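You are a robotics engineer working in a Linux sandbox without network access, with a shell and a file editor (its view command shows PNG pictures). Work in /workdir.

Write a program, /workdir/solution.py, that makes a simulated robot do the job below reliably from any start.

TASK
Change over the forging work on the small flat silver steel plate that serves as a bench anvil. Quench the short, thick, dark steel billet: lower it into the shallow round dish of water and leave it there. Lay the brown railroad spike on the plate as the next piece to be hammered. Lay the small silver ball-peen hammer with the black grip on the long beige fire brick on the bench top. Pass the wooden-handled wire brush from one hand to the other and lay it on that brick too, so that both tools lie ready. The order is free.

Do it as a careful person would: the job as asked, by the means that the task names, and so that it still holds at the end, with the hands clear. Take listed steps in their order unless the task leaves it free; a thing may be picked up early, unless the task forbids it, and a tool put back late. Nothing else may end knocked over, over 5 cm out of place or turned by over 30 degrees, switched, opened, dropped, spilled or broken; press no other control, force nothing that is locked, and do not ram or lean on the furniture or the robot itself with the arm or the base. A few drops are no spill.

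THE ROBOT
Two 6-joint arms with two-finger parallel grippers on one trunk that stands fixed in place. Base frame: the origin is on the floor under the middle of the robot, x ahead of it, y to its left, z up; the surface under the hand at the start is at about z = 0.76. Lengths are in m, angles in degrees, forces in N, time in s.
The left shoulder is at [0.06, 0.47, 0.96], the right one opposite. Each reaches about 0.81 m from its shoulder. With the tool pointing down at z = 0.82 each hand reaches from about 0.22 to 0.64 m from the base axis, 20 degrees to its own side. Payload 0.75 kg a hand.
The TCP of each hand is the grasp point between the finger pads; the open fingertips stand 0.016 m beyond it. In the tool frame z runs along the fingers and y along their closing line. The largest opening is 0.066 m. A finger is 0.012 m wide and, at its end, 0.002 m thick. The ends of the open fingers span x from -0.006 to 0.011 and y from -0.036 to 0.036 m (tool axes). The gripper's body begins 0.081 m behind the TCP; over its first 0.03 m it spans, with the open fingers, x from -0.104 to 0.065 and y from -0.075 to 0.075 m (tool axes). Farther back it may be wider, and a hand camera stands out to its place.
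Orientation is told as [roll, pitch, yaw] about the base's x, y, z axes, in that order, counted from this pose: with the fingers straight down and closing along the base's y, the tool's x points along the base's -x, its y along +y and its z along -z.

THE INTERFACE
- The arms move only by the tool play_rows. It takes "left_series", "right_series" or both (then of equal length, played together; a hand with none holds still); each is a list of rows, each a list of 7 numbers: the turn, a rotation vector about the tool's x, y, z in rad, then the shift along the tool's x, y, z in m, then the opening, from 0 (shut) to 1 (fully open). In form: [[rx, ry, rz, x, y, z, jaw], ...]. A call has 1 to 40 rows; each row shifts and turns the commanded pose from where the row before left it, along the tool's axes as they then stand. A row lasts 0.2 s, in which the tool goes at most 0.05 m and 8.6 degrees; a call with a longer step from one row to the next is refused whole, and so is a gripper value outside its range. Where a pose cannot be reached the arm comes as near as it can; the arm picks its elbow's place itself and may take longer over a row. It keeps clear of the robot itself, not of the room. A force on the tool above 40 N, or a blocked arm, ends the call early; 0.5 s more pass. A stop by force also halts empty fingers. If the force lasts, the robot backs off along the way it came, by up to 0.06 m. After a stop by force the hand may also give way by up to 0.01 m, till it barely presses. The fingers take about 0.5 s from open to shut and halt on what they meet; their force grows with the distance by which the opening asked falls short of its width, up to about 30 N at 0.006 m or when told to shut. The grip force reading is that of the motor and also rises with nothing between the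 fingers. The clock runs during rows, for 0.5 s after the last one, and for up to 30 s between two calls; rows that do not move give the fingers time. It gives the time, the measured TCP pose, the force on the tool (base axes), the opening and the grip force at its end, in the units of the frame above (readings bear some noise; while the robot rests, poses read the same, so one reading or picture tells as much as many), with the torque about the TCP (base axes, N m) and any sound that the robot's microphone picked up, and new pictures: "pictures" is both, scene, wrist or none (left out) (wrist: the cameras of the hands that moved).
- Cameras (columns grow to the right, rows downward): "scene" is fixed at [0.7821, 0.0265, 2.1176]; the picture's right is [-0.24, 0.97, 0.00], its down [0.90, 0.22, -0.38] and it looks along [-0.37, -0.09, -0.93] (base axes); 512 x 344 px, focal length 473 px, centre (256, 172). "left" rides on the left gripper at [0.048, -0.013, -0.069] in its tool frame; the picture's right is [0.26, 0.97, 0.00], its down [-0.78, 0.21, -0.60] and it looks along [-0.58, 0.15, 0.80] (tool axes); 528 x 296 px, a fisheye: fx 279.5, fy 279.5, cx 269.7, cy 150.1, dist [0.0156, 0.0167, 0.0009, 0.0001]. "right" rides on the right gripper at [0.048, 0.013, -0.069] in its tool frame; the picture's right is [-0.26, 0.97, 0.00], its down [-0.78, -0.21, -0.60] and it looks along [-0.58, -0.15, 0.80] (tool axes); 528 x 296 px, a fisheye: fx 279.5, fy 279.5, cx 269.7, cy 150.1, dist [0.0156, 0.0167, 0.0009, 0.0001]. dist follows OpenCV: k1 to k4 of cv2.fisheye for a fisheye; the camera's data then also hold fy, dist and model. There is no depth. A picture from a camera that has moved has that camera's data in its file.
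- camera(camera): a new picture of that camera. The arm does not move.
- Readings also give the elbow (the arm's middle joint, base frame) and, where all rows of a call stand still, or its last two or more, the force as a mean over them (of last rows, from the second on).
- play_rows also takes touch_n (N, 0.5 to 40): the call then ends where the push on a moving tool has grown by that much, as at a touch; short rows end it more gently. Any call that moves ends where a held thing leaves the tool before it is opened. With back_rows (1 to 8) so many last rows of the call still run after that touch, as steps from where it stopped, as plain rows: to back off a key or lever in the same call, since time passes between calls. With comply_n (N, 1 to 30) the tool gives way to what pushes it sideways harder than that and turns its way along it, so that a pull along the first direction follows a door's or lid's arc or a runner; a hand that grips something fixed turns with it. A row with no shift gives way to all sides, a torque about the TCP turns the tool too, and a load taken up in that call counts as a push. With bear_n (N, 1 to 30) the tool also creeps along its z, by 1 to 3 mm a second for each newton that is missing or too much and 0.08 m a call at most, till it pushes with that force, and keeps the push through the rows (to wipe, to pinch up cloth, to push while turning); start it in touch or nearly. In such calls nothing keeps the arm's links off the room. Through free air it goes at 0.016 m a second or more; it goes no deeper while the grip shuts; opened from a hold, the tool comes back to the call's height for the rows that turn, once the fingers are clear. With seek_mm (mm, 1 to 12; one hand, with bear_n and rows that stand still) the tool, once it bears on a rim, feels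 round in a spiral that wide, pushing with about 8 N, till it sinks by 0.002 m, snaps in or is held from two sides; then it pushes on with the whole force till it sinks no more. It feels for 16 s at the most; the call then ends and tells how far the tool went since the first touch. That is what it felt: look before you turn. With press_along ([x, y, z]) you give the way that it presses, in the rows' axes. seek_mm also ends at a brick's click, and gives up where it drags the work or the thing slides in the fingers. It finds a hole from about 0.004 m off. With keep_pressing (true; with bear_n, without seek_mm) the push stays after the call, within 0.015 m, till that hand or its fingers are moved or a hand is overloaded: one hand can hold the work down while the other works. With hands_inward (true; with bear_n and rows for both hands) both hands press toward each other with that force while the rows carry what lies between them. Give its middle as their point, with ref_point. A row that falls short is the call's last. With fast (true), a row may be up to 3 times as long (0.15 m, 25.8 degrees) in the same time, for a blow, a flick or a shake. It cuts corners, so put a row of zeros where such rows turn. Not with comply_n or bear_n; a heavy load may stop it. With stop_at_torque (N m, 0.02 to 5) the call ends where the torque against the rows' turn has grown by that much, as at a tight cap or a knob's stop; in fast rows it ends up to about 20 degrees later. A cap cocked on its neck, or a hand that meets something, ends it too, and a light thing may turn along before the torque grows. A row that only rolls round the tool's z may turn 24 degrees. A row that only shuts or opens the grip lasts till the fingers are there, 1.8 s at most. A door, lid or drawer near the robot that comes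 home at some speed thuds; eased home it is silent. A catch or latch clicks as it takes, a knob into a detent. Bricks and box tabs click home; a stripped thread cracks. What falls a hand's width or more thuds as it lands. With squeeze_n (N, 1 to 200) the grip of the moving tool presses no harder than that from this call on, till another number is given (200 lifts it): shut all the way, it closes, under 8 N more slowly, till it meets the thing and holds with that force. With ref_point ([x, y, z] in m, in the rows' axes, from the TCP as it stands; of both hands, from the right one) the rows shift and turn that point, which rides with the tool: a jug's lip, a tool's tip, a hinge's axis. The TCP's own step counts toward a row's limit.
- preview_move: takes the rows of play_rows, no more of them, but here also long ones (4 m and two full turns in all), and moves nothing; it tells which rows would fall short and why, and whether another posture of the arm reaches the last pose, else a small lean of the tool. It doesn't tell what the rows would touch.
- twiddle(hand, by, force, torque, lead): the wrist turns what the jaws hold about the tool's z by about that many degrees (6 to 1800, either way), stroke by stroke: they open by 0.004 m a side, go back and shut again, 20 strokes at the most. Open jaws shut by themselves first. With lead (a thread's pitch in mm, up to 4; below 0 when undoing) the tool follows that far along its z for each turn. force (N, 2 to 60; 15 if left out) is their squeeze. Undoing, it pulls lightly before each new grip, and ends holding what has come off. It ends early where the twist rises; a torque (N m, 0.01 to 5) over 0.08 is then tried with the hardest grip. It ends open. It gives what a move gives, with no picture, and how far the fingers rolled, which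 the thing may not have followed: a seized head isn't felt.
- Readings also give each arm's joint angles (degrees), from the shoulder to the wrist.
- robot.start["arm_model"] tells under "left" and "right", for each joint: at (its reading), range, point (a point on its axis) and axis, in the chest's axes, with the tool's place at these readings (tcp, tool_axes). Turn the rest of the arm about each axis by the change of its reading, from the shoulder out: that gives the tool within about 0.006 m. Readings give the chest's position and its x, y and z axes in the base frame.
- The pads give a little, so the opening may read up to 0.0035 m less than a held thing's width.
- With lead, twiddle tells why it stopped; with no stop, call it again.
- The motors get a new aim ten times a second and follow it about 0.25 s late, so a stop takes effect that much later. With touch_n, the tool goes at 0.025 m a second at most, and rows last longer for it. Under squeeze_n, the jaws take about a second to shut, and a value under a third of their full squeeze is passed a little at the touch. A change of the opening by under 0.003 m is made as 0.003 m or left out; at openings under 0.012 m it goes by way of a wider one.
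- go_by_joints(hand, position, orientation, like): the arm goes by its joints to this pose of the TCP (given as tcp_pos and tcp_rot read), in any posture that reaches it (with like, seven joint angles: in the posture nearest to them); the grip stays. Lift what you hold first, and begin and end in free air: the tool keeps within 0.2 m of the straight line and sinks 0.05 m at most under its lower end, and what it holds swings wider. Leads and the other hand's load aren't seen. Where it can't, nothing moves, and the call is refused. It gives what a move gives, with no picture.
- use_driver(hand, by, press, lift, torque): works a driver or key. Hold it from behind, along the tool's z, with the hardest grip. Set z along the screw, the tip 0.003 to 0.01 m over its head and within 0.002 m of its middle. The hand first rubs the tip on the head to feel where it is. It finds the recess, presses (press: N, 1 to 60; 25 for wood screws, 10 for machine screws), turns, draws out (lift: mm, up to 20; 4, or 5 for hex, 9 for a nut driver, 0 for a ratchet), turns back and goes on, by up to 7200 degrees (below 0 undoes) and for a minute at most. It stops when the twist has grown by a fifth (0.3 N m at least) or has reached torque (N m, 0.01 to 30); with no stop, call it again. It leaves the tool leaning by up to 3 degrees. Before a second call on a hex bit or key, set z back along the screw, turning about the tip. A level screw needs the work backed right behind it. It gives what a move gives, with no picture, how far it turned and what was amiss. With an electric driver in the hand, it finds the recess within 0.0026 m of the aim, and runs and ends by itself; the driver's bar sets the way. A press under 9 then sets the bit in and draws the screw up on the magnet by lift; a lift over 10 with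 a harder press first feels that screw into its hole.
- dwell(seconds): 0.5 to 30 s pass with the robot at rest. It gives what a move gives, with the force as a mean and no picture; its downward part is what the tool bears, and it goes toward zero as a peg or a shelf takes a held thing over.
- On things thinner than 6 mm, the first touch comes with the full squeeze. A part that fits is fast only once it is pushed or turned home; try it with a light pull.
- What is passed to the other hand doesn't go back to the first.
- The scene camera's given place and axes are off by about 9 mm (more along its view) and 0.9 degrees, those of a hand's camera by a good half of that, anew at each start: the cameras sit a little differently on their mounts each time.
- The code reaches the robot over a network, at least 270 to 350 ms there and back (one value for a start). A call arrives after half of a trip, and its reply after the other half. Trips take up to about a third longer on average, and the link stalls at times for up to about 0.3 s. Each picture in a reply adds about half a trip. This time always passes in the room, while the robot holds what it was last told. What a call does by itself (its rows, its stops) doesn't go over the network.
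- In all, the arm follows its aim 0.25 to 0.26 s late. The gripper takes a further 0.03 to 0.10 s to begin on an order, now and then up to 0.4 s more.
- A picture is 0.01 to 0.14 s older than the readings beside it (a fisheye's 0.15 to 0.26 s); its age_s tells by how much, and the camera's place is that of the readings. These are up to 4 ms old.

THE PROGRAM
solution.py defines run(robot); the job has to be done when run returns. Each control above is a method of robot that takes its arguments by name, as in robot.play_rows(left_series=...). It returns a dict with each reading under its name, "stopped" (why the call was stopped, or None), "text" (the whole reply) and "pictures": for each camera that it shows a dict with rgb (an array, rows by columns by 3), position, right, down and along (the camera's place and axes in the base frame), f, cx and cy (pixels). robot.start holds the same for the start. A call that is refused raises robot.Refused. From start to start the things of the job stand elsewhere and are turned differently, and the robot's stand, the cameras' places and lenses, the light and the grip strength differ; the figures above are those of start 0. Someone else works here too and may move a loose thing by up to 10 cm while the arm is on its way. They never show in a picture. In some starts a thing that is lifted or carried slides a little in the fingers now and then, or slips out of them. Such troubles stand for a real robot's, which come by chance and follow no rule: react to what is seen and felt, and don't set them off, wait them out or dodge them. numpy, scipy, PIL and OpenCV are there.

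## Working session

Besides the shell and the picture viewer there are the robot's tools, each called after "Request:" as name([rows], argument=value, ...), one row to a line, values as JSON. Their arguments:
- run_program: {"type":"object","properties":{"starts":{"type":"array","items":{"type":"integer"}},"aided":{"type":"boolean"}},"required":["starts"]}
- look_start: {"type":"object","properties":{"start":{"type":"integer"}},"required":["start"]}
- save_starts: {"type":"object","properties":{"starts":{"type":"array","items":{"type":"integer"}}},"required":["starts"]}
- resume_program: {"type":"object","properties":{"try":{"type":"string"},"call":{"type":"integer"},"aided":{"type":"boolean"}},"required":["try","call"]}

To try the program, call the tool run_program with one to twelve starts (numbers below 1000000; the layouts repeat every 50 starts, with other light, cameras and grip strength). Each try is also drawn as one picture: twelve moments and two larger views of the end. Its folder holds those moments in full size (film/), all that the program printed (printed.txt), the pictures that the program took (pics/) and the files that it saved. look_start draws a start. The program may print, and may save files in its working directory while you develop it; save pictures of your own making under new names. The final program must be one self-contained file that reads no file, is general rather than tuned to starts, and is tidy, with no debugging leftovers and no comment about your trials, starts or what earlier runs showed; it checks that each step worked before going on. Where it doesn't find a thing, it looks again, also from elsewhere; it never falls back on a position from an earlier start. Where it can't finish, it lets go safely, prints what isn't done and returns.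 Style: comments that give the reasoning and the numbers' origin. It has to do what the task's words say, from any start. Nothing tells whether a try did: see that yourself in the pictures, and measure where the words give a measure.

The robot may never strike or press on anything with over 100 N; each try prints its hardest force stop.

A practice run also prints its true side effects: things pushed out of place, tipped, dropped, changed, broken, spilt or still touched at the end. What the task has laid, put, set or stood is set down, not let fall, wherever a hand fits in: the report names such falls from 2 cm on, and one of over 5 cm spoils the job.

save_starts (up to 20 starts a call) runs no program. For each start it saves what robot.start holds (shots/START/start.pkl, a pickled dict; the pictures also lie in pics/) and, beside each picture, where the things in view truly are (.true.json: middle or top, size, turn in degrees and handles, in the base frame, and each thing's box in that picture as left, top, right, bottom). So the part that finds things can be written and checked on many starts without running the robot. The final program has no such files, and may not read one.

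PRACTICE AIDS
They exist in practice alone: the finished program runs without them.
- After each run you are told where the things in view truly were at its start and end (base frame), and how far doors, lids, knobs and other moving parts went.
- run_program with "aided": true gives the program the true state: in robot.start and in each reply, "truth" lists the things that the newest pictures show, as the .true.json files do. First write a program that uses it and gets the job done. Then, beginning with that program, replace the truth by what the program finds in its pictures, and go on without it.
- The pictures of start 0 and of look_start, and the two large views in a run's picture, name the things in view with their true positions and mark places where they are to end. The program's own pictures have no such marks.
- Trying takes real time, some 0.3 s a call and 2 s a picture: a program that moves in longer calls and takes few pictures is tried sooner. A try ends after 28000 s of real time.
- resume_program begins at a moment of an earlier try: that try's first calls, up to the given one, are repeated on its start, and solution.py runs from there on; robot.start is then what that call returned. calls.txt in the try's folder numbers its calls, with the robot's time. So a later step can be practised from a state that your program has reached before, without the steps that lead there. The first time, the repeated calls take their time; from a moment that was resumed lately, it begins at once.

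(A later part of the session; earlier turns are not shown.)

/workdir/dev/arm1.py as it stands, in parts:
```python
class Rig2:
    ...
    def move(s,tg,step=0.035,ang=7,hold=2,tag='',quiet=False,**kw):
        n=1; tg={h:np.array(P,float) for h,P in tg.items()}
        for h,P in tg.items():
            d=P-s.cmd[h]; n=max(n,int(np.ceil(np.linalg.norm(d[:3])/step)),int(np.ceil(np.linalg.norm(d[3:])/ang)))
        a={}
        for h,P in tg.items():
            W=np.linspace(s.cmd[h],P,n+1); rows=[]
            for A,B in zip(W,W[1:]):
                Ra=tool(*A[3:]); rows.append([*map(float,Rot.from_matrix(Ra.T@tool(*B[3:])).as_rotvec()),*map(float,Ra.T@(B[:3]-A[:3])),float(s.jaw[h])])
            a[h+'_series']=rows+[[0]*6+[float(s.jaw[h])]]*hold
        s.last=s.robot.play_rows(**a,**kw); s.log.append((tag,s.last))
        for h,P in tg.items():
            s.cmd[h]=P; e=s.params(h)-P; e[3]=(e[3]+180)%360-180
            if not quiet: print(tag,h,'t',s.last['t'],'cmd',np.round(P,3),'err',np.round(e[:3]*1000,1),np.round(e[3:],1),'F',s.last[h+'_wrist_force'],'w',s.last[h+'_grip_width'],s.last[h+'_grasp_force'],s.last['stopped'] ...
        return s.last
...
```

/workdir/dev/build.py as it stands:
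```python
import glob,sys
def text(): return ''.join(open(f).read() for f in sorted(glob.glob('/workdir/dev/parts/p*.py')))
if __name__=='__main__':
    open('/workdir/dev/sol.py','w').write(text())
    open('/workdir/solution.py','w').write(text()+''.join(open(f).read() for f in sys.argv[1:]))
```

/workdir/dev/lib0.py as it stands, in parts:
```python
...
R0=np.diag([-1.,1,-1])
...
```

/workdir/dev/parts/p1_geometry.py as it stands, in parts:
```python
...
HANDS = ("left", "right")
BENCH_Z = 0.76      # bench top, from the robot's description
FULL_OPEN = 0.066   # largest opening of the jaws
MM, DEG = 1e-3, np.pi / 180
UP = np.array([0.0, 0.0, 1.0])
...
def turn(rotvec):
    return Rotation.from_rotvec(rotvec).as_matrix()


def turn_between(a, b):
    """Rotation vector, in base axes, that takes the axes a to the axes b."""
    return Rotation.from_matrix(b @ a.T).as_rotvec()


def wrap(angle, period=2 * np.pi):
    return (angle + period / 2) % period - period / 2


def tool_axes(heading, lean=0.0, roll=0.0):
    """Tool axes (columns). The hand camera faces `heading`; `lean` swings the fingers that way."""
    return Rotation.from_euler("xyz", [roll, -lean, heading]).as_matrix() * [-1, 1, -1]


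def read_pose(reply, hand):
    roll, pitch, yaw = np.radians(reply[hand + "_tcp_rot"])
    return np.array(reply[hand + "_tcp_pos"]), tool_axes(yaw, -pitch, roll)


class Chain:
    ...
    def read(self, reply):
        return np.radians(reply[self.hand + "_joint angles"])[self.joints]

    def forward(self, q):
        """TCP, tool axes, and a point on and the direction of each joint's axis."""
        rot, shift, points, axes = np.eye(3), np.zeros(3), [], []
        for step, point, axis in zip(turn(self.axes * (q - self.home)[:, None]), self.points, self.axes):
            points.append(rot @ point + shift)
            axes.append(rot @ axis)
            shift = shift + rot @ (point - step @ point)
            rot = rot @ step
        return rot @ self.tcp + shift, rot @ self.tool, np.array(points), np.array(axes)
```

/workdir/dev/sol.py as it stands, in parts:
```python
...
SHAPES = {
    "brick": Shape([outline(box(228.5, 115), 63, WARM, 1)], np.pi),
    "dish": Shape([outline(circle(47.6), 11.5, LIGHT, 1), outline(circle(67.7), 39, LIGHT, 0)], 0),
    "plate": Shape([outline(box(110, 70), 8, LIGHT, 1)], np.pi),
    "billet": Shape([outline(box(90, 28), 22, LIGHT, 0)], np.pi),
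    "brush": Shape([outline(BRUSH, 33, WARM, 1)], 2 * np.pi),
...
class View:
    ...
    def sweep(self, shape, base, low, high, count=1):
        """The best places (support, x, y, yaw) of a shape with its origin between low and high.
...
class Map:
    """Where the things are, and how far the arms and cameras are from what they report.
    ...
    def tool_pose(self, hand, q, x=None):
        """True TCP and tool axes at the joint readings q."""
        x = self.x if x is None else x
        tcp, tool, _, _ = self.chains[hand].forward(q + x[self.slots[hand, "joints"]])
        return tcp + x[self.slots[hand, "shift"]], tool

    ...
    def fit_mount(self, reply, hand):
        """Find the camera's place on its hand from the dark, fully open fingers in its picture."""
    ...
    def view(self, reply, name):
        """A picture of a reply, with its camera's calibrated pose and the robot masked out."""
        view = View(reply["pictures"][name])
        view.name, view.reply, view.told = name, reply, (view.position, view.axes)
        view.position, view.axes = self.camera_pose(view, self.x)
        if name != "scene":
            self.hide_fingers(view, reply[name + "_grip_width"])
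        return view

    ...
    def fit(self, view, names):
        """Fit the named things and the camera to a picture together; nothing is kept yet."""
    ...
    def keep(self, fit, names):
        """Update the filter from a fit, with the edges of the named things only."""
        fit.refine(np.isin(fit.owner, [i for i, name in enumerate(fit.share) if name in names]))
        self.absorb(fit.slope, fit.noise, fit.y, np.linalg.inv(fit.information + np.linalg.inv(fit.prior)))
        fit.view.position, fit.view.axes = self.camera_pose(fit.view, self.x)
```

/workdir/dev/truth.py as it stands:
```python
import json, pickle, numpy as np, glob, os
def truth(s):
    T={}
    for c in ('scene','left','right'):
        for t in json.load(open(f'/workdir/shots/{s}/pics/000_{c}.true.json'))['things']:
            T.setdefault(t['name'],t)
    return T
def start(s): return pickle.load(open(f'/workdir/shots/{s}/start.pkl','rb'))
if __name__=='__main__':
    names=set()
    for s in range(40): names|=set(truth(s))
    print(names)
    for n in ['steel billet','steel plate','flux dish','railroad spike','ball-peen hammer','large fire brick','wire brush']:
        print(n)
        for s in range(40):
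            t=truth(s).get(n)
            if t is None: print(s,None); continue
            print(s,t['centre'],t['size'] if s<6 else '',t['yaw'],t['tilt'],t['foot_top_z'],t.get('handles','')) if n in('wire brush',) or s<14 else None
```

```bash
cd /workdir/dev; python3 - <<'E'
s=open('parts/p1_geometry.py').read()
s=s.replace('''        return rot @ self.tcp + shift, rot @ self.tool, np.array(points), np.array(axes)
''','''        return rot @ self.tcp + shift, rot @ self.tool, np.array(points), np.array(axes)

    def bearing(self, point):
        """Direction of a point from the shoulder."""
        return np.arctan2(point[1] - self.points[1, 1], point[0] - self.points[1, 0])

    def inverse(self, tcp, tool):
        """Joint angles of the usual, elbow-up posture for a pose; None if there are none."""
        # Waist and wrist roll are turned to about the right place, Newton's method does the rest.
        q = self.home.copy()
        swing = wrap(self.bearing(tcp) - self.bearing(self.tcp))
        q[0] += swing * np.sign(self.axes[0, 2])
        spin = turn_between(turn(UP * swing) @ self.tool, tool)[2]
        q[5] = wrap(q[5] + spin * np.sign(self.axes[5, 2]))
        for _ in range(20):
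            at, axes, points, directions = self.forward(q)
            miss = np.r_[tcp - at, turn_between(axes, tool)]
            if np.linalg.norm(miss) < 1e-4:
                return np.r_[q[:5], wrap(q[5])]
            slope = np.c_[np.cross(directions, at - points), directions].T
            step = np.linalg.lstsq(slope, miss, rcond=1e-3)[0]
            q = q + step * min(1, 0.5 / np.abs(step).max())
        return None
''')
open('parts/p1_geometry.py','w').write(s)
E
cat > exp_rig.py <<'E'


import pickle
np.set_printoptions(suppress=True, linewidth=200, precision=1)
NAMES={'brick':'large fire brick','dish':'flux dish','plate':'steel plate','billet':'steel billet','brush':'wire brush','spike':'railroad spike','hammer':'ball-peen hammer'}
def tget(T,n):
    for t in T or []:
        if t['name']==NAMES[n]: return t
def tpose(T,n):
    t=tget(T,n)
    if t is None: return None
    a=np.radians(t['yaw']); p=np.array(t['centre'][:2]); v=np.array([-np.sin(a),np.cos(a)])
    if n=='spike': p=p-0.0073*v
    if n=='hammer': p=p+0.0125*v; a+=np.pi
    return np.r_[p,a]
PARK={'left':np.array([0.09,0.22,1.02,-80*DEG,0]),'right':np.array([0.09,-0.22,1.02,80*DEG,0])}
class Rig:
    def __init__(s,robot,M=None):
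        s.robot=robot; s.reply=robot.start; s.log=[('start',robot.start)]; s.M=M or Map(robot.start)
        s.cmd={h:read_pose(s.reply,h) for h in HANDS}; s.jaw={h:1. for h in HANDS}; s.lead={h:np.zeros(6) for h in HANDS}
        s.goal={h:s.where(h) for h in HANDS}
    def q(s,h): return s.M.chains[h].read(s.reply)
    def where(s,h):
        p,R=s.M.tool_pose(h,s.q(h)); r,pp,y=Rotation.from_matrix(R*[-1,1,-1]).as_euler('xyz'); return np.r_[p,y,-pp]
    def unwrap(s,h,P):
        P=np.array(P,float); b=s.M.chains[h].bearing(P); P[3]=b+wrap(P[3]-b); return P
    def solve(s,h,P): return s.M.chains[h].inverse(P[:3]-s.M[h,'shift'],tool_axes(*P[3:]))
    def reading(s,h,P):
        q=s.solve(h,P); p,R,_,_=s.M.chains[h].forward(q-s.M[h,'joints']); return p,R
    def miss(s,h):
        p,R=s.M.tool_pose(h,s.q(h)); G=s.goal[h]; return np.r_[G[:3]-p,turn_between(R,tool_axes(*G[3:]))]
    def move(s,h,*way,step=.035,ang=7,hold=2,tag='',quiet=False,**kw):
        rows=[]; p0,R0=s.cmd[h]; A=s.unwrap(h,s.goal[h])
        for B in way:
            B=s.unwrap(h,B); n=max(1,int(np.ceil(max(np.linalg.norm((B-A)[:3])/step,np.linalg.norm((B-A)[3:])/(ang*DEG)))))
            for P in np.linspace(A,B,n+1)[1:]:
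                p,R=s.reading(h,P); p=p+s.lead[h][:3]; R=turn(s.lead[h][3:])@R
                rv=Rotation.from_matrix(R0.T@R).as_rotvec(); m=int(max(np.linalg.norm(p-p0)/.048,np.linalg.norm(rv)/(8.4*DEG)))+1; d=(p-p0)/m
                for _ in range(m):
                    rows.append([*map(float,rv/m),*map(float,R0.T@d),float(s.jaw[h])]); R0=R0@turn(rv/m)
                p0=p
            A=B
        rows+=[[0]*6+[float(s.jaw[h])]]*hold
        s.cmd[h]=p0,R0; s.goal[h]=A
        for i in range(0,len(rows),40):
            s.reply=s.robot.play_rows(**{h+'_series':rows[i:i+40]},**kw); s.log.append((tag,s.reply))
            if s.reply['stopped']:
                print('STOP',s.reply['stopped'],'|',[l for l in s.reply['text'].split('\n') if not l.startswith(('left_','right_','chest','left j','right j','truth'))][:4])
                s.cmd[h]=read_pose(s.reply,h); s.goal[h]=s.where(h); s.lead[h]*=0; break
        if not quiet: s.tell(h,tag)
        return s.reply
    def tell(s,h,tag):
        e=-s.miss(h); r=s.reply
        print(f"{len(s.log)-1} {tag} {h[0]} t{r['t']} el{np.degrees(s.q(h)[2]):.0f} err",e[:3]*1000,np.degrees(e[3:]),'lead',s.lead[h][:3]*1000,'F',r[h+'_wrist_force'],'T',r[h+'_ft_torque'],'w',r[h+'_grip_width'],r[h+'_grasp_force'])
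    def settle(s,h,n=2,tag='settle',**kw):
        for i in range(n):
            s.lead[h]+=s.miss(h); s.move(h,s.goal[h],tag=tag,**(kw if i==n-1 else {}))
    def grip(s,h,w,tag='grip',**kw):
        s.jaw[h]=w/FULL_OPEN; s.reply=s.robot.play_rows(**{h+'_series':[[0]*6+[float(s.jaw[h])]]*3},**kw); s.log.append((tag,s.reply)); s.tell(h,tag)
    def save(s): pickle.dump(s.log,open('log.pkl','wb')); pickle.dump((s.M.x,s.M.cov),open('x.pkl','wb'))
    def look(s,c):
        M=s.M; v=M.view(s.reply,c); N=list(M.base); f=M.fit(v,N); good=[n for n in N if f.share[n]>.2 and f.support[n]>.4]; M.keep(f,good)
    def survey(s):
        M=s.M
        for h in HANDS: M.fit_mount(s.reply,h)
        s.move('left',PARK['left'],quiet=True,hold=0); s.move('right',PARK['right'],quiet=True,pictures='both'); s.T=T=s.reply['truth']
        v=M.view(s.reply,'scene')
        for n,sh in SHAPES.items():
            t=tpose(T,n); b=BENCH_Z+(0.008 if n=='billet' else 0); M.put(n,v.sweep(sh,b,t[:2]-.03,t[:2]+.03)[0][1:],b,v)
        s.look('scene')
    def calib(s,h):
        M=s.M; sg=-1 if h=='left' else 1; c=np.r_[(M['plate']+M['dish' if h=='left' else 'brick'])[:2]/2,0.78]; c[0]-=.03
        for hd,lean,dist in [(0,-10,.36),(50*sg,-10,.36),(95*sg,-5,.36)]:
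            for dl in (0,10,20,30):
                R=tool_axes(hd*DEG,(lean+dl)*DEG); cam=np.array([0.048,0.013*sg,-0.069]); al=np.array([-.42,-.1*sg,.9]); al/=np.linalg.norm(al)
                P=np.r_[c-R@(cam+al*dist),hd*DEG,(lean+dl)*DEG]; q=s.solve(h,P)
                if q is not None and q[2]>50*DEG and q[4]<120*DEG: s.move(h,P,tag='calib',quiet=True,pictures='wrist'); s.look(h); break
    def up(s,h,z=.95,**kw): P=s.goal[h].copy(); P[2]=max(z,P[2]); s.move(h,P,**kw)
    def park(s,h,**kw): s.up(h,quiet=True,hold=0); s.move(h,PARK[h],quiet=True,**kw)
def at(P,z=None,dz=0):
    P=P.copy(); P[2]=(P[2] if z is None else z)+dz; return P
E
cat > e1.py <<'E'
def run(robot):
    g=Rig(robot); M=g.M
    try:
        g.survey()
        def tr(n): t=tget(g.reply.get('truth'),n); print('    truth',t and (t['centre'],t['yaw'],t['tilt'],t['foot_top_z']))
        def pick(h,n,u,z,lean,w=.05,flip=False):
            x,y,a=M[n]; P=np.array([x+u*np.cos(a),y+u*np.sin(a),z,a,lean*DEG]); b=M.chains[h].bearing(P); P[3]=b+wrap(a-b,np.pi)
            H=P.copy(); H[:3]+=tool_axes(*P[3:])@[.05,0,-.09]
            g.up(h,quiet=True,hold=0); g.move(h,at(H,.95),H,tag='hover',pictures='wrist'); g.look(h)
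            x,y,a=M[n]; P[:2]=x+u*np.cos(a),y+u*np.sin(a); P[3]+=wrap(a-P[3],np.pi)
            g.move(h,at(P,dz=.05),tag='above'); g.jaw[h]=w/FULL_OPEN; g.move(h,at(P,dz=.008),step=.015,tag='near'); g.settle(h,1); g.move(h,P,tag='at'); g.settle(h,1,pictures='wrist'); tr(n)
            g.grip(h,0,pictures='wrist'); tr(n); del M.base[n]
            g.move(h,at(P,dz=.07),step=.015,tag='lift',pictures='both'); tr(n); g.settle(h,1)
            return P
        def put(h,n,P,Q,w=.045):
            g.move(h,at(Q,g.goal[h][2]),step=.025,tag='carry',pictures='both'); tr(n)
            g.move(h,at(Q,dz=.012),step=.012,tag='near'); g.settle(h,2,pictures='both'); tr(n)
            g.move(h,at(Q,dz=-.006),step=.003,tag='down',touch_n=6,pictures='both'); tr(n)
            g.grip(h,w,pictures='both'); tr(n)
            g.lead[h]*=0; g.move(h,at(Q,dz=.09),step=.02,tag='away'); g.jaw[h]=1.
        g.calib('left')
        P=pick('left','billet',0,.768+.0195,15); Q=P.copy(); Q[:2]=M['dish'][:2]; Q[2]=.767+.0195
        put('left','billet',P,Q); g.park('left'); g.calib('right')
        P=pick('right','hammer',.06,.779,10); x,y,a=M['brick']; b=M.chains['right'].bearing([x,y]); Q=P.copy(); Q[3]=b+wrap(a-b,np.pi); Q[:2]=x,y; Q[2]+=.064
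        g.up('right',.88,step=.015); put('right','hammer',P,Q); g.park('right',pictures='both')
    finally:
        g.save()
E
python3 build.py exp_rig.py e1.py; python3 - <<'E'
import sys; sys.path.insert(0,'/workdir/dev')
from truth import *
for s in range(40):
    T=truth(s); f=lambda n:(lambda t: f"{t['centre'][0]:.2f},{t['centre'][1]:5.2f},{t['yaw']:4.0f}" if t else '-')(T.get(n))
    print(s,' | '.join(f(n) for n in ['steel plate','flux dish','railroad spike','ball-peen hammer','large fire brick','wire brush']))
E
```

```text
0 0.42,-0.08, -90 | 0.41, 0.10,  93 | 0.34,-0.10, -90 | 0.31,-0.39, -90 | 0.50,-0.33,-124 | 0.29, 0.18,  96
1 0.42, 0.02, -90 | 0.48, 0.21, 127 | 0.33, 0.03,  94 | 0.31,-0.29, -90 | 0.54,-0.21, 106 | 0.27, 0.15, -90
2 0.42,-0.03, -90 | 0.42, 0.22,   7 | 0.34,-0.03, -93 | 0.31,-0.34, -90 | 0.55,-0.31, -21 | 0.27, 0.10, -90
3 0.42, 0.07, -90 | 0.48, 0.32,-179 | 0.32, 0.06,  91 | 0.31,-0.24, -90 | 0.52,-0.28, -66 | 0.27, 0.20, -90
4 0.47, 0.12, -90 | 0.62, 0.21, -98 | 0.46, 0.03, 176 | 0.36,-0.19, -90 | 0.58,-0.25,  -9 | 0.31, 0.14,  84
5 0.42, 0.02, -90 | 0.53, 0.27,-115 | 0.29,-0.09,   2 | 0.31,-0.29, -90 | 0.58,-0.21, -72 | 0.29, 0.10, -81
6 0.42, 0.07, -90 | 0.53, 0.24,  78 | 0.32, 0.11,  93 | 0.31,-0.24, -90 | 0.55,-0.21, 141 | 0.27, 0.20, -90
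7 0.42, 0.02, -90 | 0.55, 0.19, 119 | 0.31,-0.01, -64 | 0.31,-0.29, -90 | 0.49,-0.30,-112 | 0.33, 0.26, -83
8 0.42, 0.02, -90 | 0.41, 0.23,-157 | 0.40,-0.08,-172 | 0.31,-0.29, -90 | 0.57,-0.27, -94 | 0.27, 0.15, -90
9 0.42, 0.07, -90 | 0.47, 0.31, -89 | 0.34, 0.05, -90 | 0.31,-0.24, -90 | 0.54,-0.29,-169 | 0.29, 0.12, -91
10 0.42, 0.02, -90 | 0.57, 0.17,-172 | 0.34,-0.00, -90 | 0.31,-0.29, -90 | 0.51,-0.28, 126 | 0.26, 0.06, -92
11 0.42, 0.07, -90 | 0.54, 0.31, -27 | 0.34, 0.10, -90 | 0.31,-0.24, -90 | 0.52,-0.26, -30 | 0.26, 0.12, -91
12 0.42, 0.07, -90 | 0.57, 0.27, 145 | 0.34, 0.05, -90 | 0.31,-0.24, -90 | 0.57,-0.25, -92 | 0.32, 0.31, -40
13 0.42,-0.03, -90 | 0.50, 0.13, -76 | 0.34,-0.05, -90 | 0.31,-0.34, -90 | 0.50,-0.30,-117 | 0.27, 0.10, -90
14 0.42, 0.02, -90 | 0.54, 0.07, -88 | 0.34,-0.00, -90 | 0.31,-0.29, -90 | 0.55,-0.19, -87 | 0.36, 0.24,  57
15 0.42,-0.08, -90 | 0.47, 0.07,  77 | 0.32,-0.06,  90 | 0.31,-0.39, -90 | 0.58,-0.29,-110 | 0.27, 0.05, -90
16 0.42,-0.08, -90 | 0.46, 0.18, 164 | 0.29,-0.17,  39 | 0.31,-0.39, -90 | 0.54,-0.32, -79 | 0.25, 0.10, -89
17 0.42,-0.03, -90 | 0.52, 0.14,-111 | 0.29,-0.13,  32 | 0.31,-0.34, -90 | 0.51,-0.31,   9 | 0.27, 0.18,  84
18 0.42, 0.02, -90 | 0.47, 0.17,  11 | 0.28, 0.04,  60 | 0.31,-0.29, -90 | 0.47,-0.24, -71 | 0.28, 0.28,  63
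19 0.42,-0.03, -90 | 0.59, 0.13,-180 | 0.32,-0.13,  -2 | 0.31,-0.34, -90 | 0.57,-0.22,  80 | 0.27, 0.10, -90
20 0.42, 0.02, -90 | 0.40, 0.22, -38 | 0.34,-0.00, -90 | 0.31,-0.29, -90 | 0.52,-0.29, -58 | 0.27, 0.15, -90
21 0.42, 0.02, -90 | 0.39, 0.28,  78 | 0.33,-0.04, -91 | 0.31,-0.29, -90 | 0.54,-0.23, -71 | 0.27, 0.15, -90
22 0.42,-0.03, -90 | 0.52, 0.13,-150 | 0.34,-0.04, -95 | 0.31,-0.34, -90 | 0.53,-0.28, -41 | 0.29, 0.21,  76
23 0.47,-0.08, -90 | 0.58, 0.09,-102 | 0.39,-0.10, -90 | 0.36,-0.39, -90 | 0.59,-0.30,  35 | 0.31, 0.08, -87
24 0.42, 0.07, -90 | 0.43, 0.37,  30 | 0.29,-0.01, -37 | 0.31,-0.24, -90 | 0.52,-0.28,-147 | 0.30, 0.27,  90
25 0.42,-0.03, -90 | 0.42, 0.20,-113 | 0.34,-0.12,  84 | 0.31,-0.34, -90 | 0.56,-0.23, -38 | 0.25, 0.22, -92
26 0.42,-0.03, -90 | 0.46, 0.13, 158 | 0.30,-0.13,   9 | 0.31,-0.34, -90 | 0.45,-0.36, -89 | 0.30, 0.16, -80
27 0.47, 0.02, -90 | 0.48, 0.27, 132 | 0.39, 0.01, -92 | 0.36,-0.29, -90 | 0.55,-0.18, -16 | 0.31, 0.14, 100
28 0.42, 0.02, -90 | 0.45, 0.23,   0 | 0.34,-0.04,-102 | 0.31,-0.29, -90 | 0.51,-0.33, 116 | 0.31, 0.19, -88
29 0.42,-0.03, -90 | 0.50, 0.23, -89 | 0.34,-0.12, 179 | 0.31,-0.34, -90 | 0.56,-0.28, -13 | 0.30, 0.18, 123
30 0.42,-0.08, -90 | 0.40, 0.09, -14 | 0.34,-0.10, -90 | 0.31,-0.39, -90 | 0.49,-0.29, 128 | 0.27, 0.15,  89
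31 0.42,-0.03, -90 | 0.41, 0.14,  59 | 0.32,-0.06, -78 | 0.31,-0.34, -90 | 0.50,-0.34,-152 | 0.26, 0.05,  90
32 0.42, 0.07, -90 | 0.48, 0.37,  -7 | 0.28, 0.03,  66 | 0.31,-0.24, -90 | 0.51,-0.28, 103 | 0.28, 0.29,-116
33 0.42, 0.02, -90 | 0.51, 0.20,  44 | 0.33,-0.00, 104 | 0.31,-0.29, -90 | 0.51,-0.27,  84 | 0.25, 0.19,  88
34 0.42,-0.03, -90 | 0.51, 0.23,-153 | 0.30,-0.10,-104 | 0.31,-0.34, -90 | 0.55,-0.26, 137 | 0.25, 0.19,  84
35 0.42, 0.07, -90 | 0.46, 0.28, 106 | 0.28,-0.01,  68 | 0.31,-0.24, -90 | 0.55,-0.29, -52 | 0.26, 0.23, 102
36 0.42, 0.07, -90 | 0.42, 0.32,-104 | 0.34, 0.05, -90 | 0.31,-0.24, -90 | 0.49,-0.29,-132 | 0.27, 0.10, -89
37 0.47,-0.08, -90 | 0.57, 0.16,-116 | 0.39,-0.10, -90 | 0.36,-0.39, -90 | 0.59,-0.25, -19 | 0.31, 0.07,  78
38 0.42, 0.07, -90 | 0.41, 0.38,  22 | 0.34, 0.09, -87 | 0.31,-0.24, -90 | 0.45,-0.28,  81 | 0.25, 0.27,  85
39 0.42,-0.03, -90 | 0.49, 0.23, -99 | 0.31,-0.10, -72 | 0.31,-0.34, -90 | 0.52,-0.19, 178 | 0.32, 0.18,  86
```

Request:
run_program(starts=[3], aided=true)

```text
start 3: the program ran to its end; ended at 117 s after 47 calls; force stops 0; side effects: none; picture: runs/007_start3/film.png
truly, at the start (base frame, m): steel billet middle [0.42, 0.07, 0.779], turned -90.0 degrees; flux dish middle [0.485, 0.315, 0.781], turned -179.0 degrees; railroad spike middle [0.321, 0.059, 0.768], turned 91.0 degrees; steel plate middle [0.42, 0.07, 0.764], turned -90.0 degrees; ball-peen hammer middle [0.31, -0.244, 0.77], turned -90.0 degrees; large fire brick middle [0.52, -0.283, 0.792], turned -66.0 degrees; wire brush middle [0.27, 0.2, 0.78], turned -90.0 degrees; right bench drawer middle [0.378, -0.27, 0.644], slid to 0.0 (shut 0.0, open 0.33)
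truly, at the end (base frame, m): flux dish middle [0.485, 0.315, 0.781], turned -179.0 degrees; railroad spike middle [0.321, 0.059, 0.768], turned 91.0 degrees; steel plate middle [0.42, 0.07, 0.764], turned -90.0 degrees; ball-peen hammer middle [0.506, -0.228, 0.833], turned 114.0 degrees; large fire brick middle [0.52, -0.283, 0.792], turned -66.0 degrees; wire brush middle [0.27, 0.2, 0.78], turned -90.0 degrees
truly, parts that move: right bench drawer slides from 0 (shut) to 330 (open) mm: 0 at the start, 0 to 0 on the way, 0 at the end; wrench jaw slides from -12 (shut) to 30 (open) mm: -0 at the start, -0 to -0 on the way, -0 at the end; wrench nut turns from -1080 (shut) to 2700 (open) degrees: -0 at the start, -0 to -0 on the way, -0 at the end; box jaw tongs rein turns from -7 (shut) to 28 (open) degrees: -0.1 at the start, -0.1 to -0.1 on the way, -0.1 at the end; left bench drawer slides from 0 (shut) to 330 (open) mm: 0 at the start, 0 to 0 on the way, 0 at the end; forge door turns from 0 (shut) to 100 (open) degrees: 0 at the start, 0 to 0 on the way, 0 at the end; grinder switch turns from -22 (shut) to 22 (open) degrees: -22 at the start, -22 to -22 on the way, -22 at the end; grinding wheel turns from 0 (shut) to 360 (open) degrees: 0 at the start, 0 to 0 on the way, 0 at the end
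5 -2.1 -4.7] F [-0.7, -2.3, 11.7] T [-0.37, 0.53, 0.16] w 0.0502 0.3
34 settle r t82.7 el118 err [ 0.1 -1.   0.1] [ 0.  -0.  -0.5] lead [-2.5 -1.3 -4.8] F [-5.4, -7.3, 8.9] T [0.21, -0.07, -0.04] w 0.0502 0.7
    truth ([0.31, -0.244, 0.77], -90.0, 91, [0.757, 0.782])
35 grip r t84.5 el118 err [-0.4 -0.5  0.1] [ 0.  -0.  -0.3] lead [-2.5 -1.3 -4.8] F [-7.5, -7.3, 6.4] T [0.31, -0.29, -0.13] w 0.0211 26.8
    truth ([0.312, -0.244, 0.77], -90.0, 91, [0.757, 0.782])
36 lift r t86.9 el117 err [ -7.4  -6.  -19.5] [-2.1  2.2 -0. ] lead [-2.5 -1.3 -4.8] F [-0.4, 0.0, -13.3] T [0.34, -0.37, -0.09] w 0.0211 26.7
    truth ([0.304, -0.25, 0.821], -90.0, 89, [0.809, 0.834])
37 settle r t88.8 el116 err [-0.2  0.6 -1.3] [-0.  -0.   0.2] lead [ 4.9  4.7 14.7] F [0.6, 1.1, -12.6] T [0.14, -0.08, -0.08] w 0.0209 26.7
38  r t90.7 el114 err [ 1.4  1.5 -1. ] [ 0.  -0.2 -0.1] lead [ 4.9  4.7 14.7] F [1.7, 2.3, -13.6] T [0.31, -0.26, -0.09] w 0.0209 27.5
39 carry r t96.5 el77 err [ 1.6  4.  10.8] [ 1.7 -1.  -0. ] lead [ 4.9  4.7 14.7] F [-10.1, -4.6, -1.6] T [-0.2, 0.09, 0.06] w 0.0209 26.9
    truth ([0.508, -0.223, 0.882], 114.0, 90, [0.87, 0.894])
40 near r t98.8 el79 err [ 3.5  5.8 15.1] [ 2.1 -1.4 -0.3] lead [ 4.9  4.7 14.7] F [1.5, 1.0, 2.4] T [-0.12, 0.45, -0.12] w 0.0209 27.0
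41 settle r t100.2 el79 err [ 0.1 -0.8 -1.4] [ 0. -0. -0.] lead [ 1.4 -1.1 -0.5] F [-3.5, -2.4, 1.2] T [0.13, -0.05, -0.03] w 0.0209 26.8
42 settle r t101.7 el79 err [-0.4 -1.1 -2.2] [-0.1  0.1  0.1] lead [ 1.3 -0.3  0.9] F [-11.9, -5.7, -1.7] T [0.28, -0.33, 0.03] w 0.0209 26.9
    truth ([0.506, -0.228, 0.843], 114.0, 91, [0.83, 0.856])
STOP stopped in row 5 (right hand): the force on the tool changed by as much as was asked; the commanded pose now lies on the row's line, as far along as the tool got | ['t: 104.0', "stopped in row 5 (right hand): the force on the tool changed by as much as was asked; the commanded pose now lies on the row's line, as far along as the tool got"]
43 down r t104.0 el79 err [-0. -0. -0.] [-0.2  0.5 -0.1] lead [ 0. -0.  0.] F [-5.5, -3.4, -2.7] T [0.13, -0.39, 0.1] w 0.0209 27.1
    truth ([0.506, -0.228, 0.835], 114.0, 92, [0.822, 0.849])
44 grip r t106.9 el79 err [-0.1 -0.1  0.5] [-0.3  0.6 -0.1] lead [ 0. -0.  0.] F [-8.7, -3.8, -1.1] T [0.12, -0.33, 0.05] w 0.0449 0.0
    truth ([0.506, -0.228, 0.833], 114.0, 91, [0.821, 0.846])
45 away r t109.5 el72 err [ -1.5  -1.5 -12.9] [-0.9  1.3 -0.2] lead [ 0. -0.  0.] F [0.8, 0.2, -8.5] T [0.13, -0.45, 0.05] w 0.0449 0.1
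```

```bash
cd /workdir; cat runs/007_start3/printed.txt
```

```text
7 hover l t22.9 el90 err [ 3.4 -1.   6.9] [-0.4 -0.4  0.4] lead [0. 0. 0.] F [4.8, -2.7, 7.2] T [0.27, 0.24, -0.13] w 0.066 0.0
8 above l t25.3 el79 err [-1.1  0.7  2.8] [-0.2 -0.1  0.1] lead [0. 0. 0.] F [-15.2, 14.8, 0.1] T [-0.31, -0.2, 0.09] w 0.066 0.1
9 near l t27.1 el79 err [ 3.5 -2.5  6.5] [-0.4 -0.6  0.1] lead [0. 0. 0.] F [3.7, -3.9, 5.2] T [0.24, 0.24, -0.14] w 0.05 0.0
10 settle l t28.6 el80 err [-0.3 -0.6  1. ] [-0.3 -0.1  0.1] lead [-3.5  2.5 -6.5] F [3.6, -4.1, 5.5] T [0.29, 0.18, -0.13] w 0.05 0.0
11 at l t30.1 el80 err [-0.3 -0.5  0.7] [-0.3 -0.   0.2] lead [-3.5  2.5 -6.5] F [2.9, -2.6, 5.8] T [0.32, 0.24, -0.1] w 0.05 0.0
12 settle l t31.5 el80 err [-1.9  0.6 -2.3] [ 0.1  0.3 -0.3] lead [-3.1  3.  -7.2] F [-10.0, 7.8, 3.3] T [-0.29, -0.29, 0.13] w 0.0502 0.2
    truth ([0.42, 0.07, 0.779], -90.0, 0, [0.768, 0.79])
13 grip l t33.4 el80 err [-1.3  0.4 -1.8] [ 0.1  0.2 -0.3] lead [-3.1  3.  -7.2] F [-7.5, 8.0, 4.3] T [-0.41, -0.32, 0.14] w 0.0277 27.1
    truth ([0.418, 0.07, 0.779], -90.0, 0, [0.768, 0.79])
14 lift l t35.8 el78 err [ -9.1   8.5 -35.4] [ 2.9  2.9 -0.5] lead [-3.1  3.  -7.2] F [-0.8, 0.4, -14.6] T [-0.28, -0.23, 0.07] w 0.0277 27.2
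    truth ([0.41, 0.079, 0.816], -90.0, 3, [0.803, 0.829])
15 settle l t37.7 el77 err [ 0.9 -0.8  0.1] [ 0.1  0.  -0. ] lead [ 6.  -5.5 28.2] F [-2.0, 1.1, -14.2] T [-0.26, -0.26, 0.08] w 0.0277 27.3
16 carry l t41.1 el95 err [ 3.4 -6.8 10.5] [-2.  -0.2  0. ] lead [ 6.  -5.5 28.2] F [16.2, -4.6, -10.7] T [0.11, -0.34, 0.1] w 0.0277 27.0
    truth ([0.488, 0.307, 0.861], -90.0, 3, [0.847, 0.874])
17 near l t43.8 el98 err [ 5.5 -8.  29. ] [-2.6 -2.1 -0.2] lead [ 6.  -5.5 28.2] F [3.6, -1.8, 2.3] T [0.12, 0.36, -0.15] w 0.0277 27.1
18 settle l t45.2 el99 err [ 1.3 -0.5  1.3] [-0.3 -0.4  0.2] lead [ 0.5  2.5 -0.7] F [4.1, 0.3, 1.2] T [-0.07, 0.35, -0.04] w 0.0277 27.2
19 settle l t46.7 el99 err [-1.6  0.5 -1.7] [0.  0.4 0.1] lead [-0.8  3.1 -2. ] F [-8.6, 1.6, -0.9] T [-0.09, -0.36, 0.13] w 0.0279 27.8
    truth ([0.482, 0.315, 0.79], -90.0, 1, [0.778, 0.802])
STOP stopped in row 8 (left hand): the force on the tool changed by as much as was asked; the commanded pose now lies on the row's line, as far along as the tool got | ['t: 49.6', "stopped in row 8 (left hand): the force on the tool changed by as much as was asked; the commanded pose now lies on the row's line, as far along as the tool got"]
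20 down l t49.6 el99 err [-0. -0. -0.] [-0.   0.6 -0.2] lead [-0.  0. -0.] F [-7.0, 0.4, -0.4] T [0.02, -0.37, 0.14] w 0.0277 26.8
    truth ([0.482, 0.315, 0.776], -90.0, 1, [0.764, 0.788])
21 grip l t51.6 el99 err [-0.4  0.5 -0.1] [ 0.1  0.7 -0.3] lead [-0.  0. -0.] F [-6.1, 0.8, -1.7] T [-0.07, -0.32, 0.1] w 0.0447 0.0
    truth ([0.483, 0.315, 0.775], -89.0, 0, [0.764, 0.786])
22 away l t54.2 el96 err [ -4.1   1.1 -12.3] [0.3 1.5 0.4] lead [-0.  0. -0.] F [-3.6, 0.9, -9.0] T [-0.11, -0.32, 0.12] w 0.0447 0.0
29 hover r t74.2 el124 err [1.6 1.6 4.7] [ 0.1 -0.5 -0.2] lead [0. 0. 0.] F [1.5, 0.6, 6.8] T [-0.29, 0.38, 0.12] w 0.066 0.1
30 above r t76.4 el117 err [-1.2 -1.8  1. ] [-0.1  0.1 -0. ] lead [0. 0. 0.] F [-7.3, -8.4, 3.8] T [-0.22, 0.41, 0.01] w 0.066 0.1
31 near r t78.3 el118 err [2.5 2.1 4.7] [ 0.5 -0.3 -0.1] lead [0. 0. 0.] F [2.3, 1.6, 5.6] T [-0.32, 0.35, 0.09] w 0.05 0.0
32 settle r t79.7 el118 err [-0.2 -0.9 -0.3] [ 0.1 -0.1  0.1] lead [-2.5 -2.1 -4.7] F [1.9, 1.8, 6.9] T [-0.32, 0.37, 0.14] w 0.05 0.0
33 at r t81.2 el118 err [-0.  -0.8  0.1] [ 0.1 -0.1  0.2] lead [-2.5 -2.1 -4.7] F [-0.7, -2.3, 11.7] T [-0.37, 0.53, 0.16] w 0.0502 0.3
34 settle r t82.7 el118 err [ 0.1 -1.   0.1] [ 0.  -0.  -0.5] lead [-2.5 -1.3 -4.8] F [-5.4, -7.3, 8.9] T [0.21, -0.07, -0.04] w 0.0502 0.7
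    truth ([0.31, -0.244, 0.77], -90.0, 91, [0.757, 0.782])
35 grip r t84.5 el118 err [-0.4 -0.5  0.1] [ 0.  -0.  -0.3] lead [-2.5 -1.3 -4.8] F [-7.5, -7.3, 6.4] T [0.31, -0.29, -0.13] w 0.0211 26.8
    truth ([0.312, -0.244, 0.77], -90.0, 91, [0.757, 0.782])
36 lift r t86.9 el117 err [ -7.4  -6.  -19.5] [-2.1  2.2 -0. ] lead [-2.5 -1.3 -4.8] F [-0.4, 0.0, -13.3] T [0.34, -0.37, -0.09] w 0.0211 26.7
    truth ([0.304, -0.25, 0.821], -90.0, 89, [0.809, 0.834])
37 settle r t88.8 el116 err [-0.2  0.6 -1.3] [-0.  -0.   0.2] lead [ 4.9  4.7 14.7] F [0.6, 1.1, -12.6] T [0.14, -0.08, -0.08] w 0.0209 26.7
38  r t90.7 el114 err [ 1.4  1.5 -1. ] [ 0.  -0.2 -0.1] lead [ 4.9  4.7 14.7] F [1.7, 2.3, -13.6] T [0.31, -0.26, -0.09] w 0.0209 27.5
39 carry r t96.5 el77 err [ 1.6  4.  10.8] [ 1.7 -1.  -0. ] lead [ 4.9  4.7 14.7] F [-10.1, -4.6, -1.6] T [-0.2, 0.09, 0.06] w 0.0209 26.9
    truth ([0.508, -0.223, 0.882], 114.0, 90, [0.87, 0.894])
40 near r t98.8 el79 err [ 3.5  5.8 15.1] [ 2.1 -1.4 -0.3] lead [ 4.9  4.7 14.7] F [1.5, 1.0, 2.4] T [-0.12, 0.45, -0.12] w 0.0209 27.0
41 settle r t100.2 el79 err [ 0.1 -0.8 -1.4] [ 0. -0. -0.] lead [ 1.4 -1.1 -0.5] F [-3.5, -2.4, 1.2] T [0.13, -0.05, -0.03] w 0.0209 26.8
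42 settle r t101.7 el79 err [-0.4 -1.1 -2.2] [-0.1  0.1  0.1] lead [ 1.3 -0.3  0.9] F [-11.9, -5.7, -1.7] T [0.28, -0.33, 0.03] w 0.0209 26.9
    truth ([0.506, -0.228, 0.843], 114.0, 91, [0.83, 0.856])
STOP stopped in row 5 (right hand): the force on the tool changed by as much as was asked; the commanded pose now lies on the row's line, as far along as the tool got | ['t: 104.0', "stopped in row 5 (right hand): the force on the tool changed by as much as was asked; the commanded pose now lies on the row's line, as far along as the tool got"]
43 down r t104.0 el79 err [-0. -0. -0.] [-0.2  0.5 -0.1] lead [ 0. -0.  0.] F [-5.5, -3.4, -2.7] T [0.13, -0.39, 0.1] w 0.0209 27.1
    truth ([0.506, -0.228, 0.835], 114.0, 92, [0.822, 0.849])
44 grip r t106.9 el79 err [-0.1 -0.1  0.5] [-0.3  0.6 -0.1] lead [ 0. -0.  0.] F [-8.7, -3.8, -1.1] T [0.12, -0.33, 0.05] w 0.0449 0.0
    truth ([0.506, -0.228, 0.833], 114.0, 91, [0.821, 0.846])
45 away r t109.5 el72 err [ -1.5  -1.5 -12.9] [-0.9  1.3 -0.2] lead [ 0. -0.  0.] F [0.8, 0.2, -8.5] T [0.13, -0.45, 0.05] w 0.0449 0.1
```

View /workdir/runs/007_start3/film.png

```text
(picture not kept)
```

```bash
cd /workdir/dev; python3 - <<'E'
s=open('exp_rig.py').read()
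s=s.replace("""                s.cmd[h]=read_pose(s.reply,h); s.goal""","""                s.cmd[h]=read_pose(s.reply,h) if "row's line" not in s.reply['stopped'] else (np.r_[p0[:2],s.reply[h+'_tcp_pos'][2]],R0); s.goal""")
s=s.replace("""print('STOP',s.reply['stopped'],'|',[l for l in s.reply['text'].split('\\n') if not l.startswith(('left_','right_','chest','left j','right j','truth'))][:4])""","print('STOP',s.reply['stopped'])")
open('exp_rig.py','w').write(s)
s=open('e1.py').read()
s=s[:s.index("        g.calib('left')")]+'''        g.calib('right'); g.park('right'); g.calib('left')
        P=pick('left','brush',-.05,.793,25,w=.045); print('brush',M['brush'])
        L=np.array([.33,.07,.85,-90*DEG,25*DEG]); g.up('left',.87); g.move('left',L,step=.02,tag='present'); g.settle('left',2,pictures='both'); tr('brush')
        R=np.array([.33,-.07,.85,90*DEG,25*DEG]); H=R.copy(); H[:3]+=tool_axes(*R[3:])@[.05,0,-.09]
        g.move('right',at(H,.97),H,tag='hover',pictures='both'); tr('brush')
        g.move('right',at(R,dz=.04)-[0,.01,0,0,0],tag='above'); g.settle('right',1); g.move('right',R,step=.01,tag='at'); g.settle('right',2,pictures='both'); tr('brush')
        g.grip('right',0,pictures='both'); tr('brush'); g.grip('left',.05,pictures='both'); tr('brush')
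        B=L.copy(); B[:3]+=tool_axes(*L[3:])@[0,0,-.08]; g.move('left',B,step=.015,tag='back',pictures='both'); tr('brush'); g.jaw['left']=1.
        for V in ([.30,.13,.93,-90*DEG,30*DEG],[.30,.1,.96,-90*DEG,55*DEG]):
            g.move('left',np.array(V),tag='view',pictures='both')
        g.move('right',np.array([.40,-.09,.88,10*DEG,25*DEG]),tag='side',pictures='both'); g.move('left',np.array([.32,.11,.96,-90*DEG,55*DEG]),tag='view',pictures='both'); tr('brush')
        g.park('left')
        x,y,a=M['brick']; b=M.chains['right'].bearing([x,y]); Q=R.copy(); Q[3]=b+wrap(a-b,np.pi); Q[:2]=x-.06*np.cos(Q[3]),y-.06*np.sin(Q[3]); Q[2]=.793+.064
        g.up('right',.9,step=.015); put('right','brush',R,Q); g.park('right',pictures='both')
        P=pick('left','spike',.012,.7785,10,w=.04); Q=P.copy(); Q[:2]=M['dish'][:2]+[-.12,-.03]; put('left','spike',P,Q,w=.03); g.park('left',pictures='both')
    finally:
        g.save()
'''
open('e2.py','w').write(s)
E
python3 build.py exp_rig.py e2.py
```

```text
(no output)
```

Request:
run_program(starts=[3], aided=true)

```text
start 3: the program ran to its end; ended at 161 s after 68 calls; force stops 0; side effects: brush on the floor; picture: runs/008_start3/film.png
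truly, at the start (base frame, m): steel billet middle [0.42, 0.07, 0.779], turned -90.0 degrees; flux dish middle [0.485, 0.315, 0.781], turned -179.0 degrees; railroad spike middle [0.321, 0.059, 0.768], turned 91.0 degrees; steel plate middle [0.42, 0.07, 0.764], turned -90.0 degrees; ball-peen hammer middle [0.31, -0.244, 0.77], turned -90.0 degrees; large fire brick middle [0.52, -0.283, 0.792], turned -66.0 degrees; wire brush middle [0.27, 0.2, 0.78], turned -90.0 degrees; right bench drawer middle [0.378, -0.27, 0.644], slid to 0.0 (shut 0.0, open 0.33)
truly, at the end (base frame, m): steel billet middle [0.42, 0.07, 0.779], turned -90.0 degrees; flux dish middle [0.485, 0.315, 0.781], turned -179.0 degrees; railroad spike middle [0.359, 0.272, 0.768], turned 93.0 degrees; steel plate middle [0.42, 0.07, 0.764], turned -90.0 degrees; ball-peen hammer middle [0.31, -0.244, 0.77], turned -90.0 degrees; large fire brick middle [0.52, -0.283, 0.792], turned -66.0 degrees; wire brush middle [0.191, 0.373, 0.014], turned 50.0 degrees
truly, parts that move: right bench drawer slides from 0 (shut) to 330 (open) mm: 0 at the start, 0 to 0 on the way, 0 at the end; left bench drawer slides from 0 (shut) to 330 (open) mm: 0 at the start, 0 to 0 on the way, 0 at the end; wrench jaw slides from -12 (shut) to 30 (open) mm: -0 at the start, -0 to -0 on the way, -0 at the end; wrench nut turns from -1080 (shut) to 2700 (open) degrees: -0 at the start, -0 to -0 on the way, -0 at the end
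6 0.1
53 near l t129.0 el94 err [ 1.3 -4.7  2.4] [-0.3 -0.3 -0. ] lead [-1.  -0.8 -3.4] F [1.1, -2.4, 4.5] T [0.34, 0.16, -0.09] w 0.0399 0.1
54 settle l t130.5 el94 err [-0.2 -1.2 -0.3] [ 0.1 -0.  -0.1] lead [-2.3  3.9 -5.9] F [3.5, -5.6, 5.1] T [0.31, 0.22, -0.05] w 0.0399 0.1
55 at l t131.9 el95 err [-0.5 -0.6  0.5] [ 0.2 -0.  -0.1] lead [-2.3  3.9 -5.9] F [1.4, -3.0, 4.6] T [0.31, 0.18, -0.09] w 0.0399 0.0
56 settle l t133.4 el95 err [ 0.2 -0.1  0.2] [ 0.1 -0.1 -0.1] lead [-1.8  4.5 -6.4] F [2.9, -5.4, 4.2] T [0.34, 0.18, -0.09] w 0.0399 0.1
    truth ([0.326, 0.058, 0.768], 95.0, 0, [0.76, 0.776])
57 grip l t135.4 el95 err [ 1.2 -0.4  0.4] [-0.3 -0.   0.1] lead [-1.8  4.5 -6.4] F [0.6, -1.6, 7.7] T [0.35, 0.1, -0.01] w 0.0156 26.3
    truth ([0.323, 0.058, 0.768], 94.0, 0, [0.76, 0.776])
58 lift l t137.9 el94 err [ -6.9  10.2 -26.2] [ 2.4  2.  -0.3] lead [-1.8  4.5 -6.4] F [-2.6, 2.3, -13.5] T [-0.32, -0.18, 0.08] w 0.0156 27.0
    truth ([0.315, 0.07, 0.811], 93.0, 3, [0.8, 0.823])
59 settle l t139.7 el92 err [ 1.5  0.3 -0.2] [ 0.3 -0.1  0.1] lead [ 5.1 -5.7 19.8] F [2.1, -1.1, -10.8] T [0.19, 0.2, -0.03] w 0.0156 27.2
60 carry l t142.8 el120 err [ 3.9 -7.5 10.5] [-1.6 -0.2 -0.1] lead [ 5.1 -5.7 19.8] F [15.3, -8.4, -7.6] T [0.09, 0.05, -0.07] w 0.0156 26.8
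    truth ([0.362, 0.266, 0.847], 93.0, 2, [0.836, 0.858])
61 near l t145.4 el123 err [ 6.8 -8.7 24.2] [-2.5 -1.8 -0. ] lead [ 5.1 -5.7 19.8] F [3.2, -1.2, 4.4] T [0.15, 0.35, -0.13] w 0.0156 26.8
62 settle l t146.9 el123 err [ 0.2 -0.4 -0.1] [-0.1  0.2  0.3] lead [-1.7  3.  -4.3] F [2.6, -0.7, 4.3] T [0.04, 0.33, 0.0] w 0.0156 27.4
63 settle l t148.3 el123 err [-0.1 -0.  -0.8] [0.  0.3 0.2] lead [-1.8  3.3 -4.2] F [0.6, 0.1, 2.7] T [0.02, 0.29, 0.05] w 0.0156 27.8
    truth ([0.358, 0.272, 0.778], 93.0, 1, [0.769, 0.787])
STOP stopped in row 7 (left hand): the force on the tool changed by as much as was asked; the commanded pose now lies on the row's line, as far along as the tool got
64 down l t150.9 el123 err [-0. -0. -0.] [-0.   0.3 -0.1] lead [-0.  0. -0.] F [-3.1, 1.3, -1.8] T [-0.33, -0.45, 0.11] w 0.0156 26.6
    truth ([0.359, 0.272, 0.768], 93.0, 0, [0.76, 0.776])
65 grip l t152.9 el123 err [-0.3  1.3 -0.3] [ 0.5  0.2 -0.5] lead [-0.  0. -0.] F [1.6, 0.0, -1.6] T [-0.1, -0.31, 0.11] w 0.0298 0.1
    truth ([0.359, 0.272, 0.768], 93.0, 0, [0.76, 0.776])
66 away l t155.6 el120 err [ -5.   -1.2 -10. ] [0.2 1.5 0.1] lead [-0.  0. -0.] F [-2.1, 0.4, -10.5] T [-0.18, -0.28, 0.13] w 0.0298 0.0
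```

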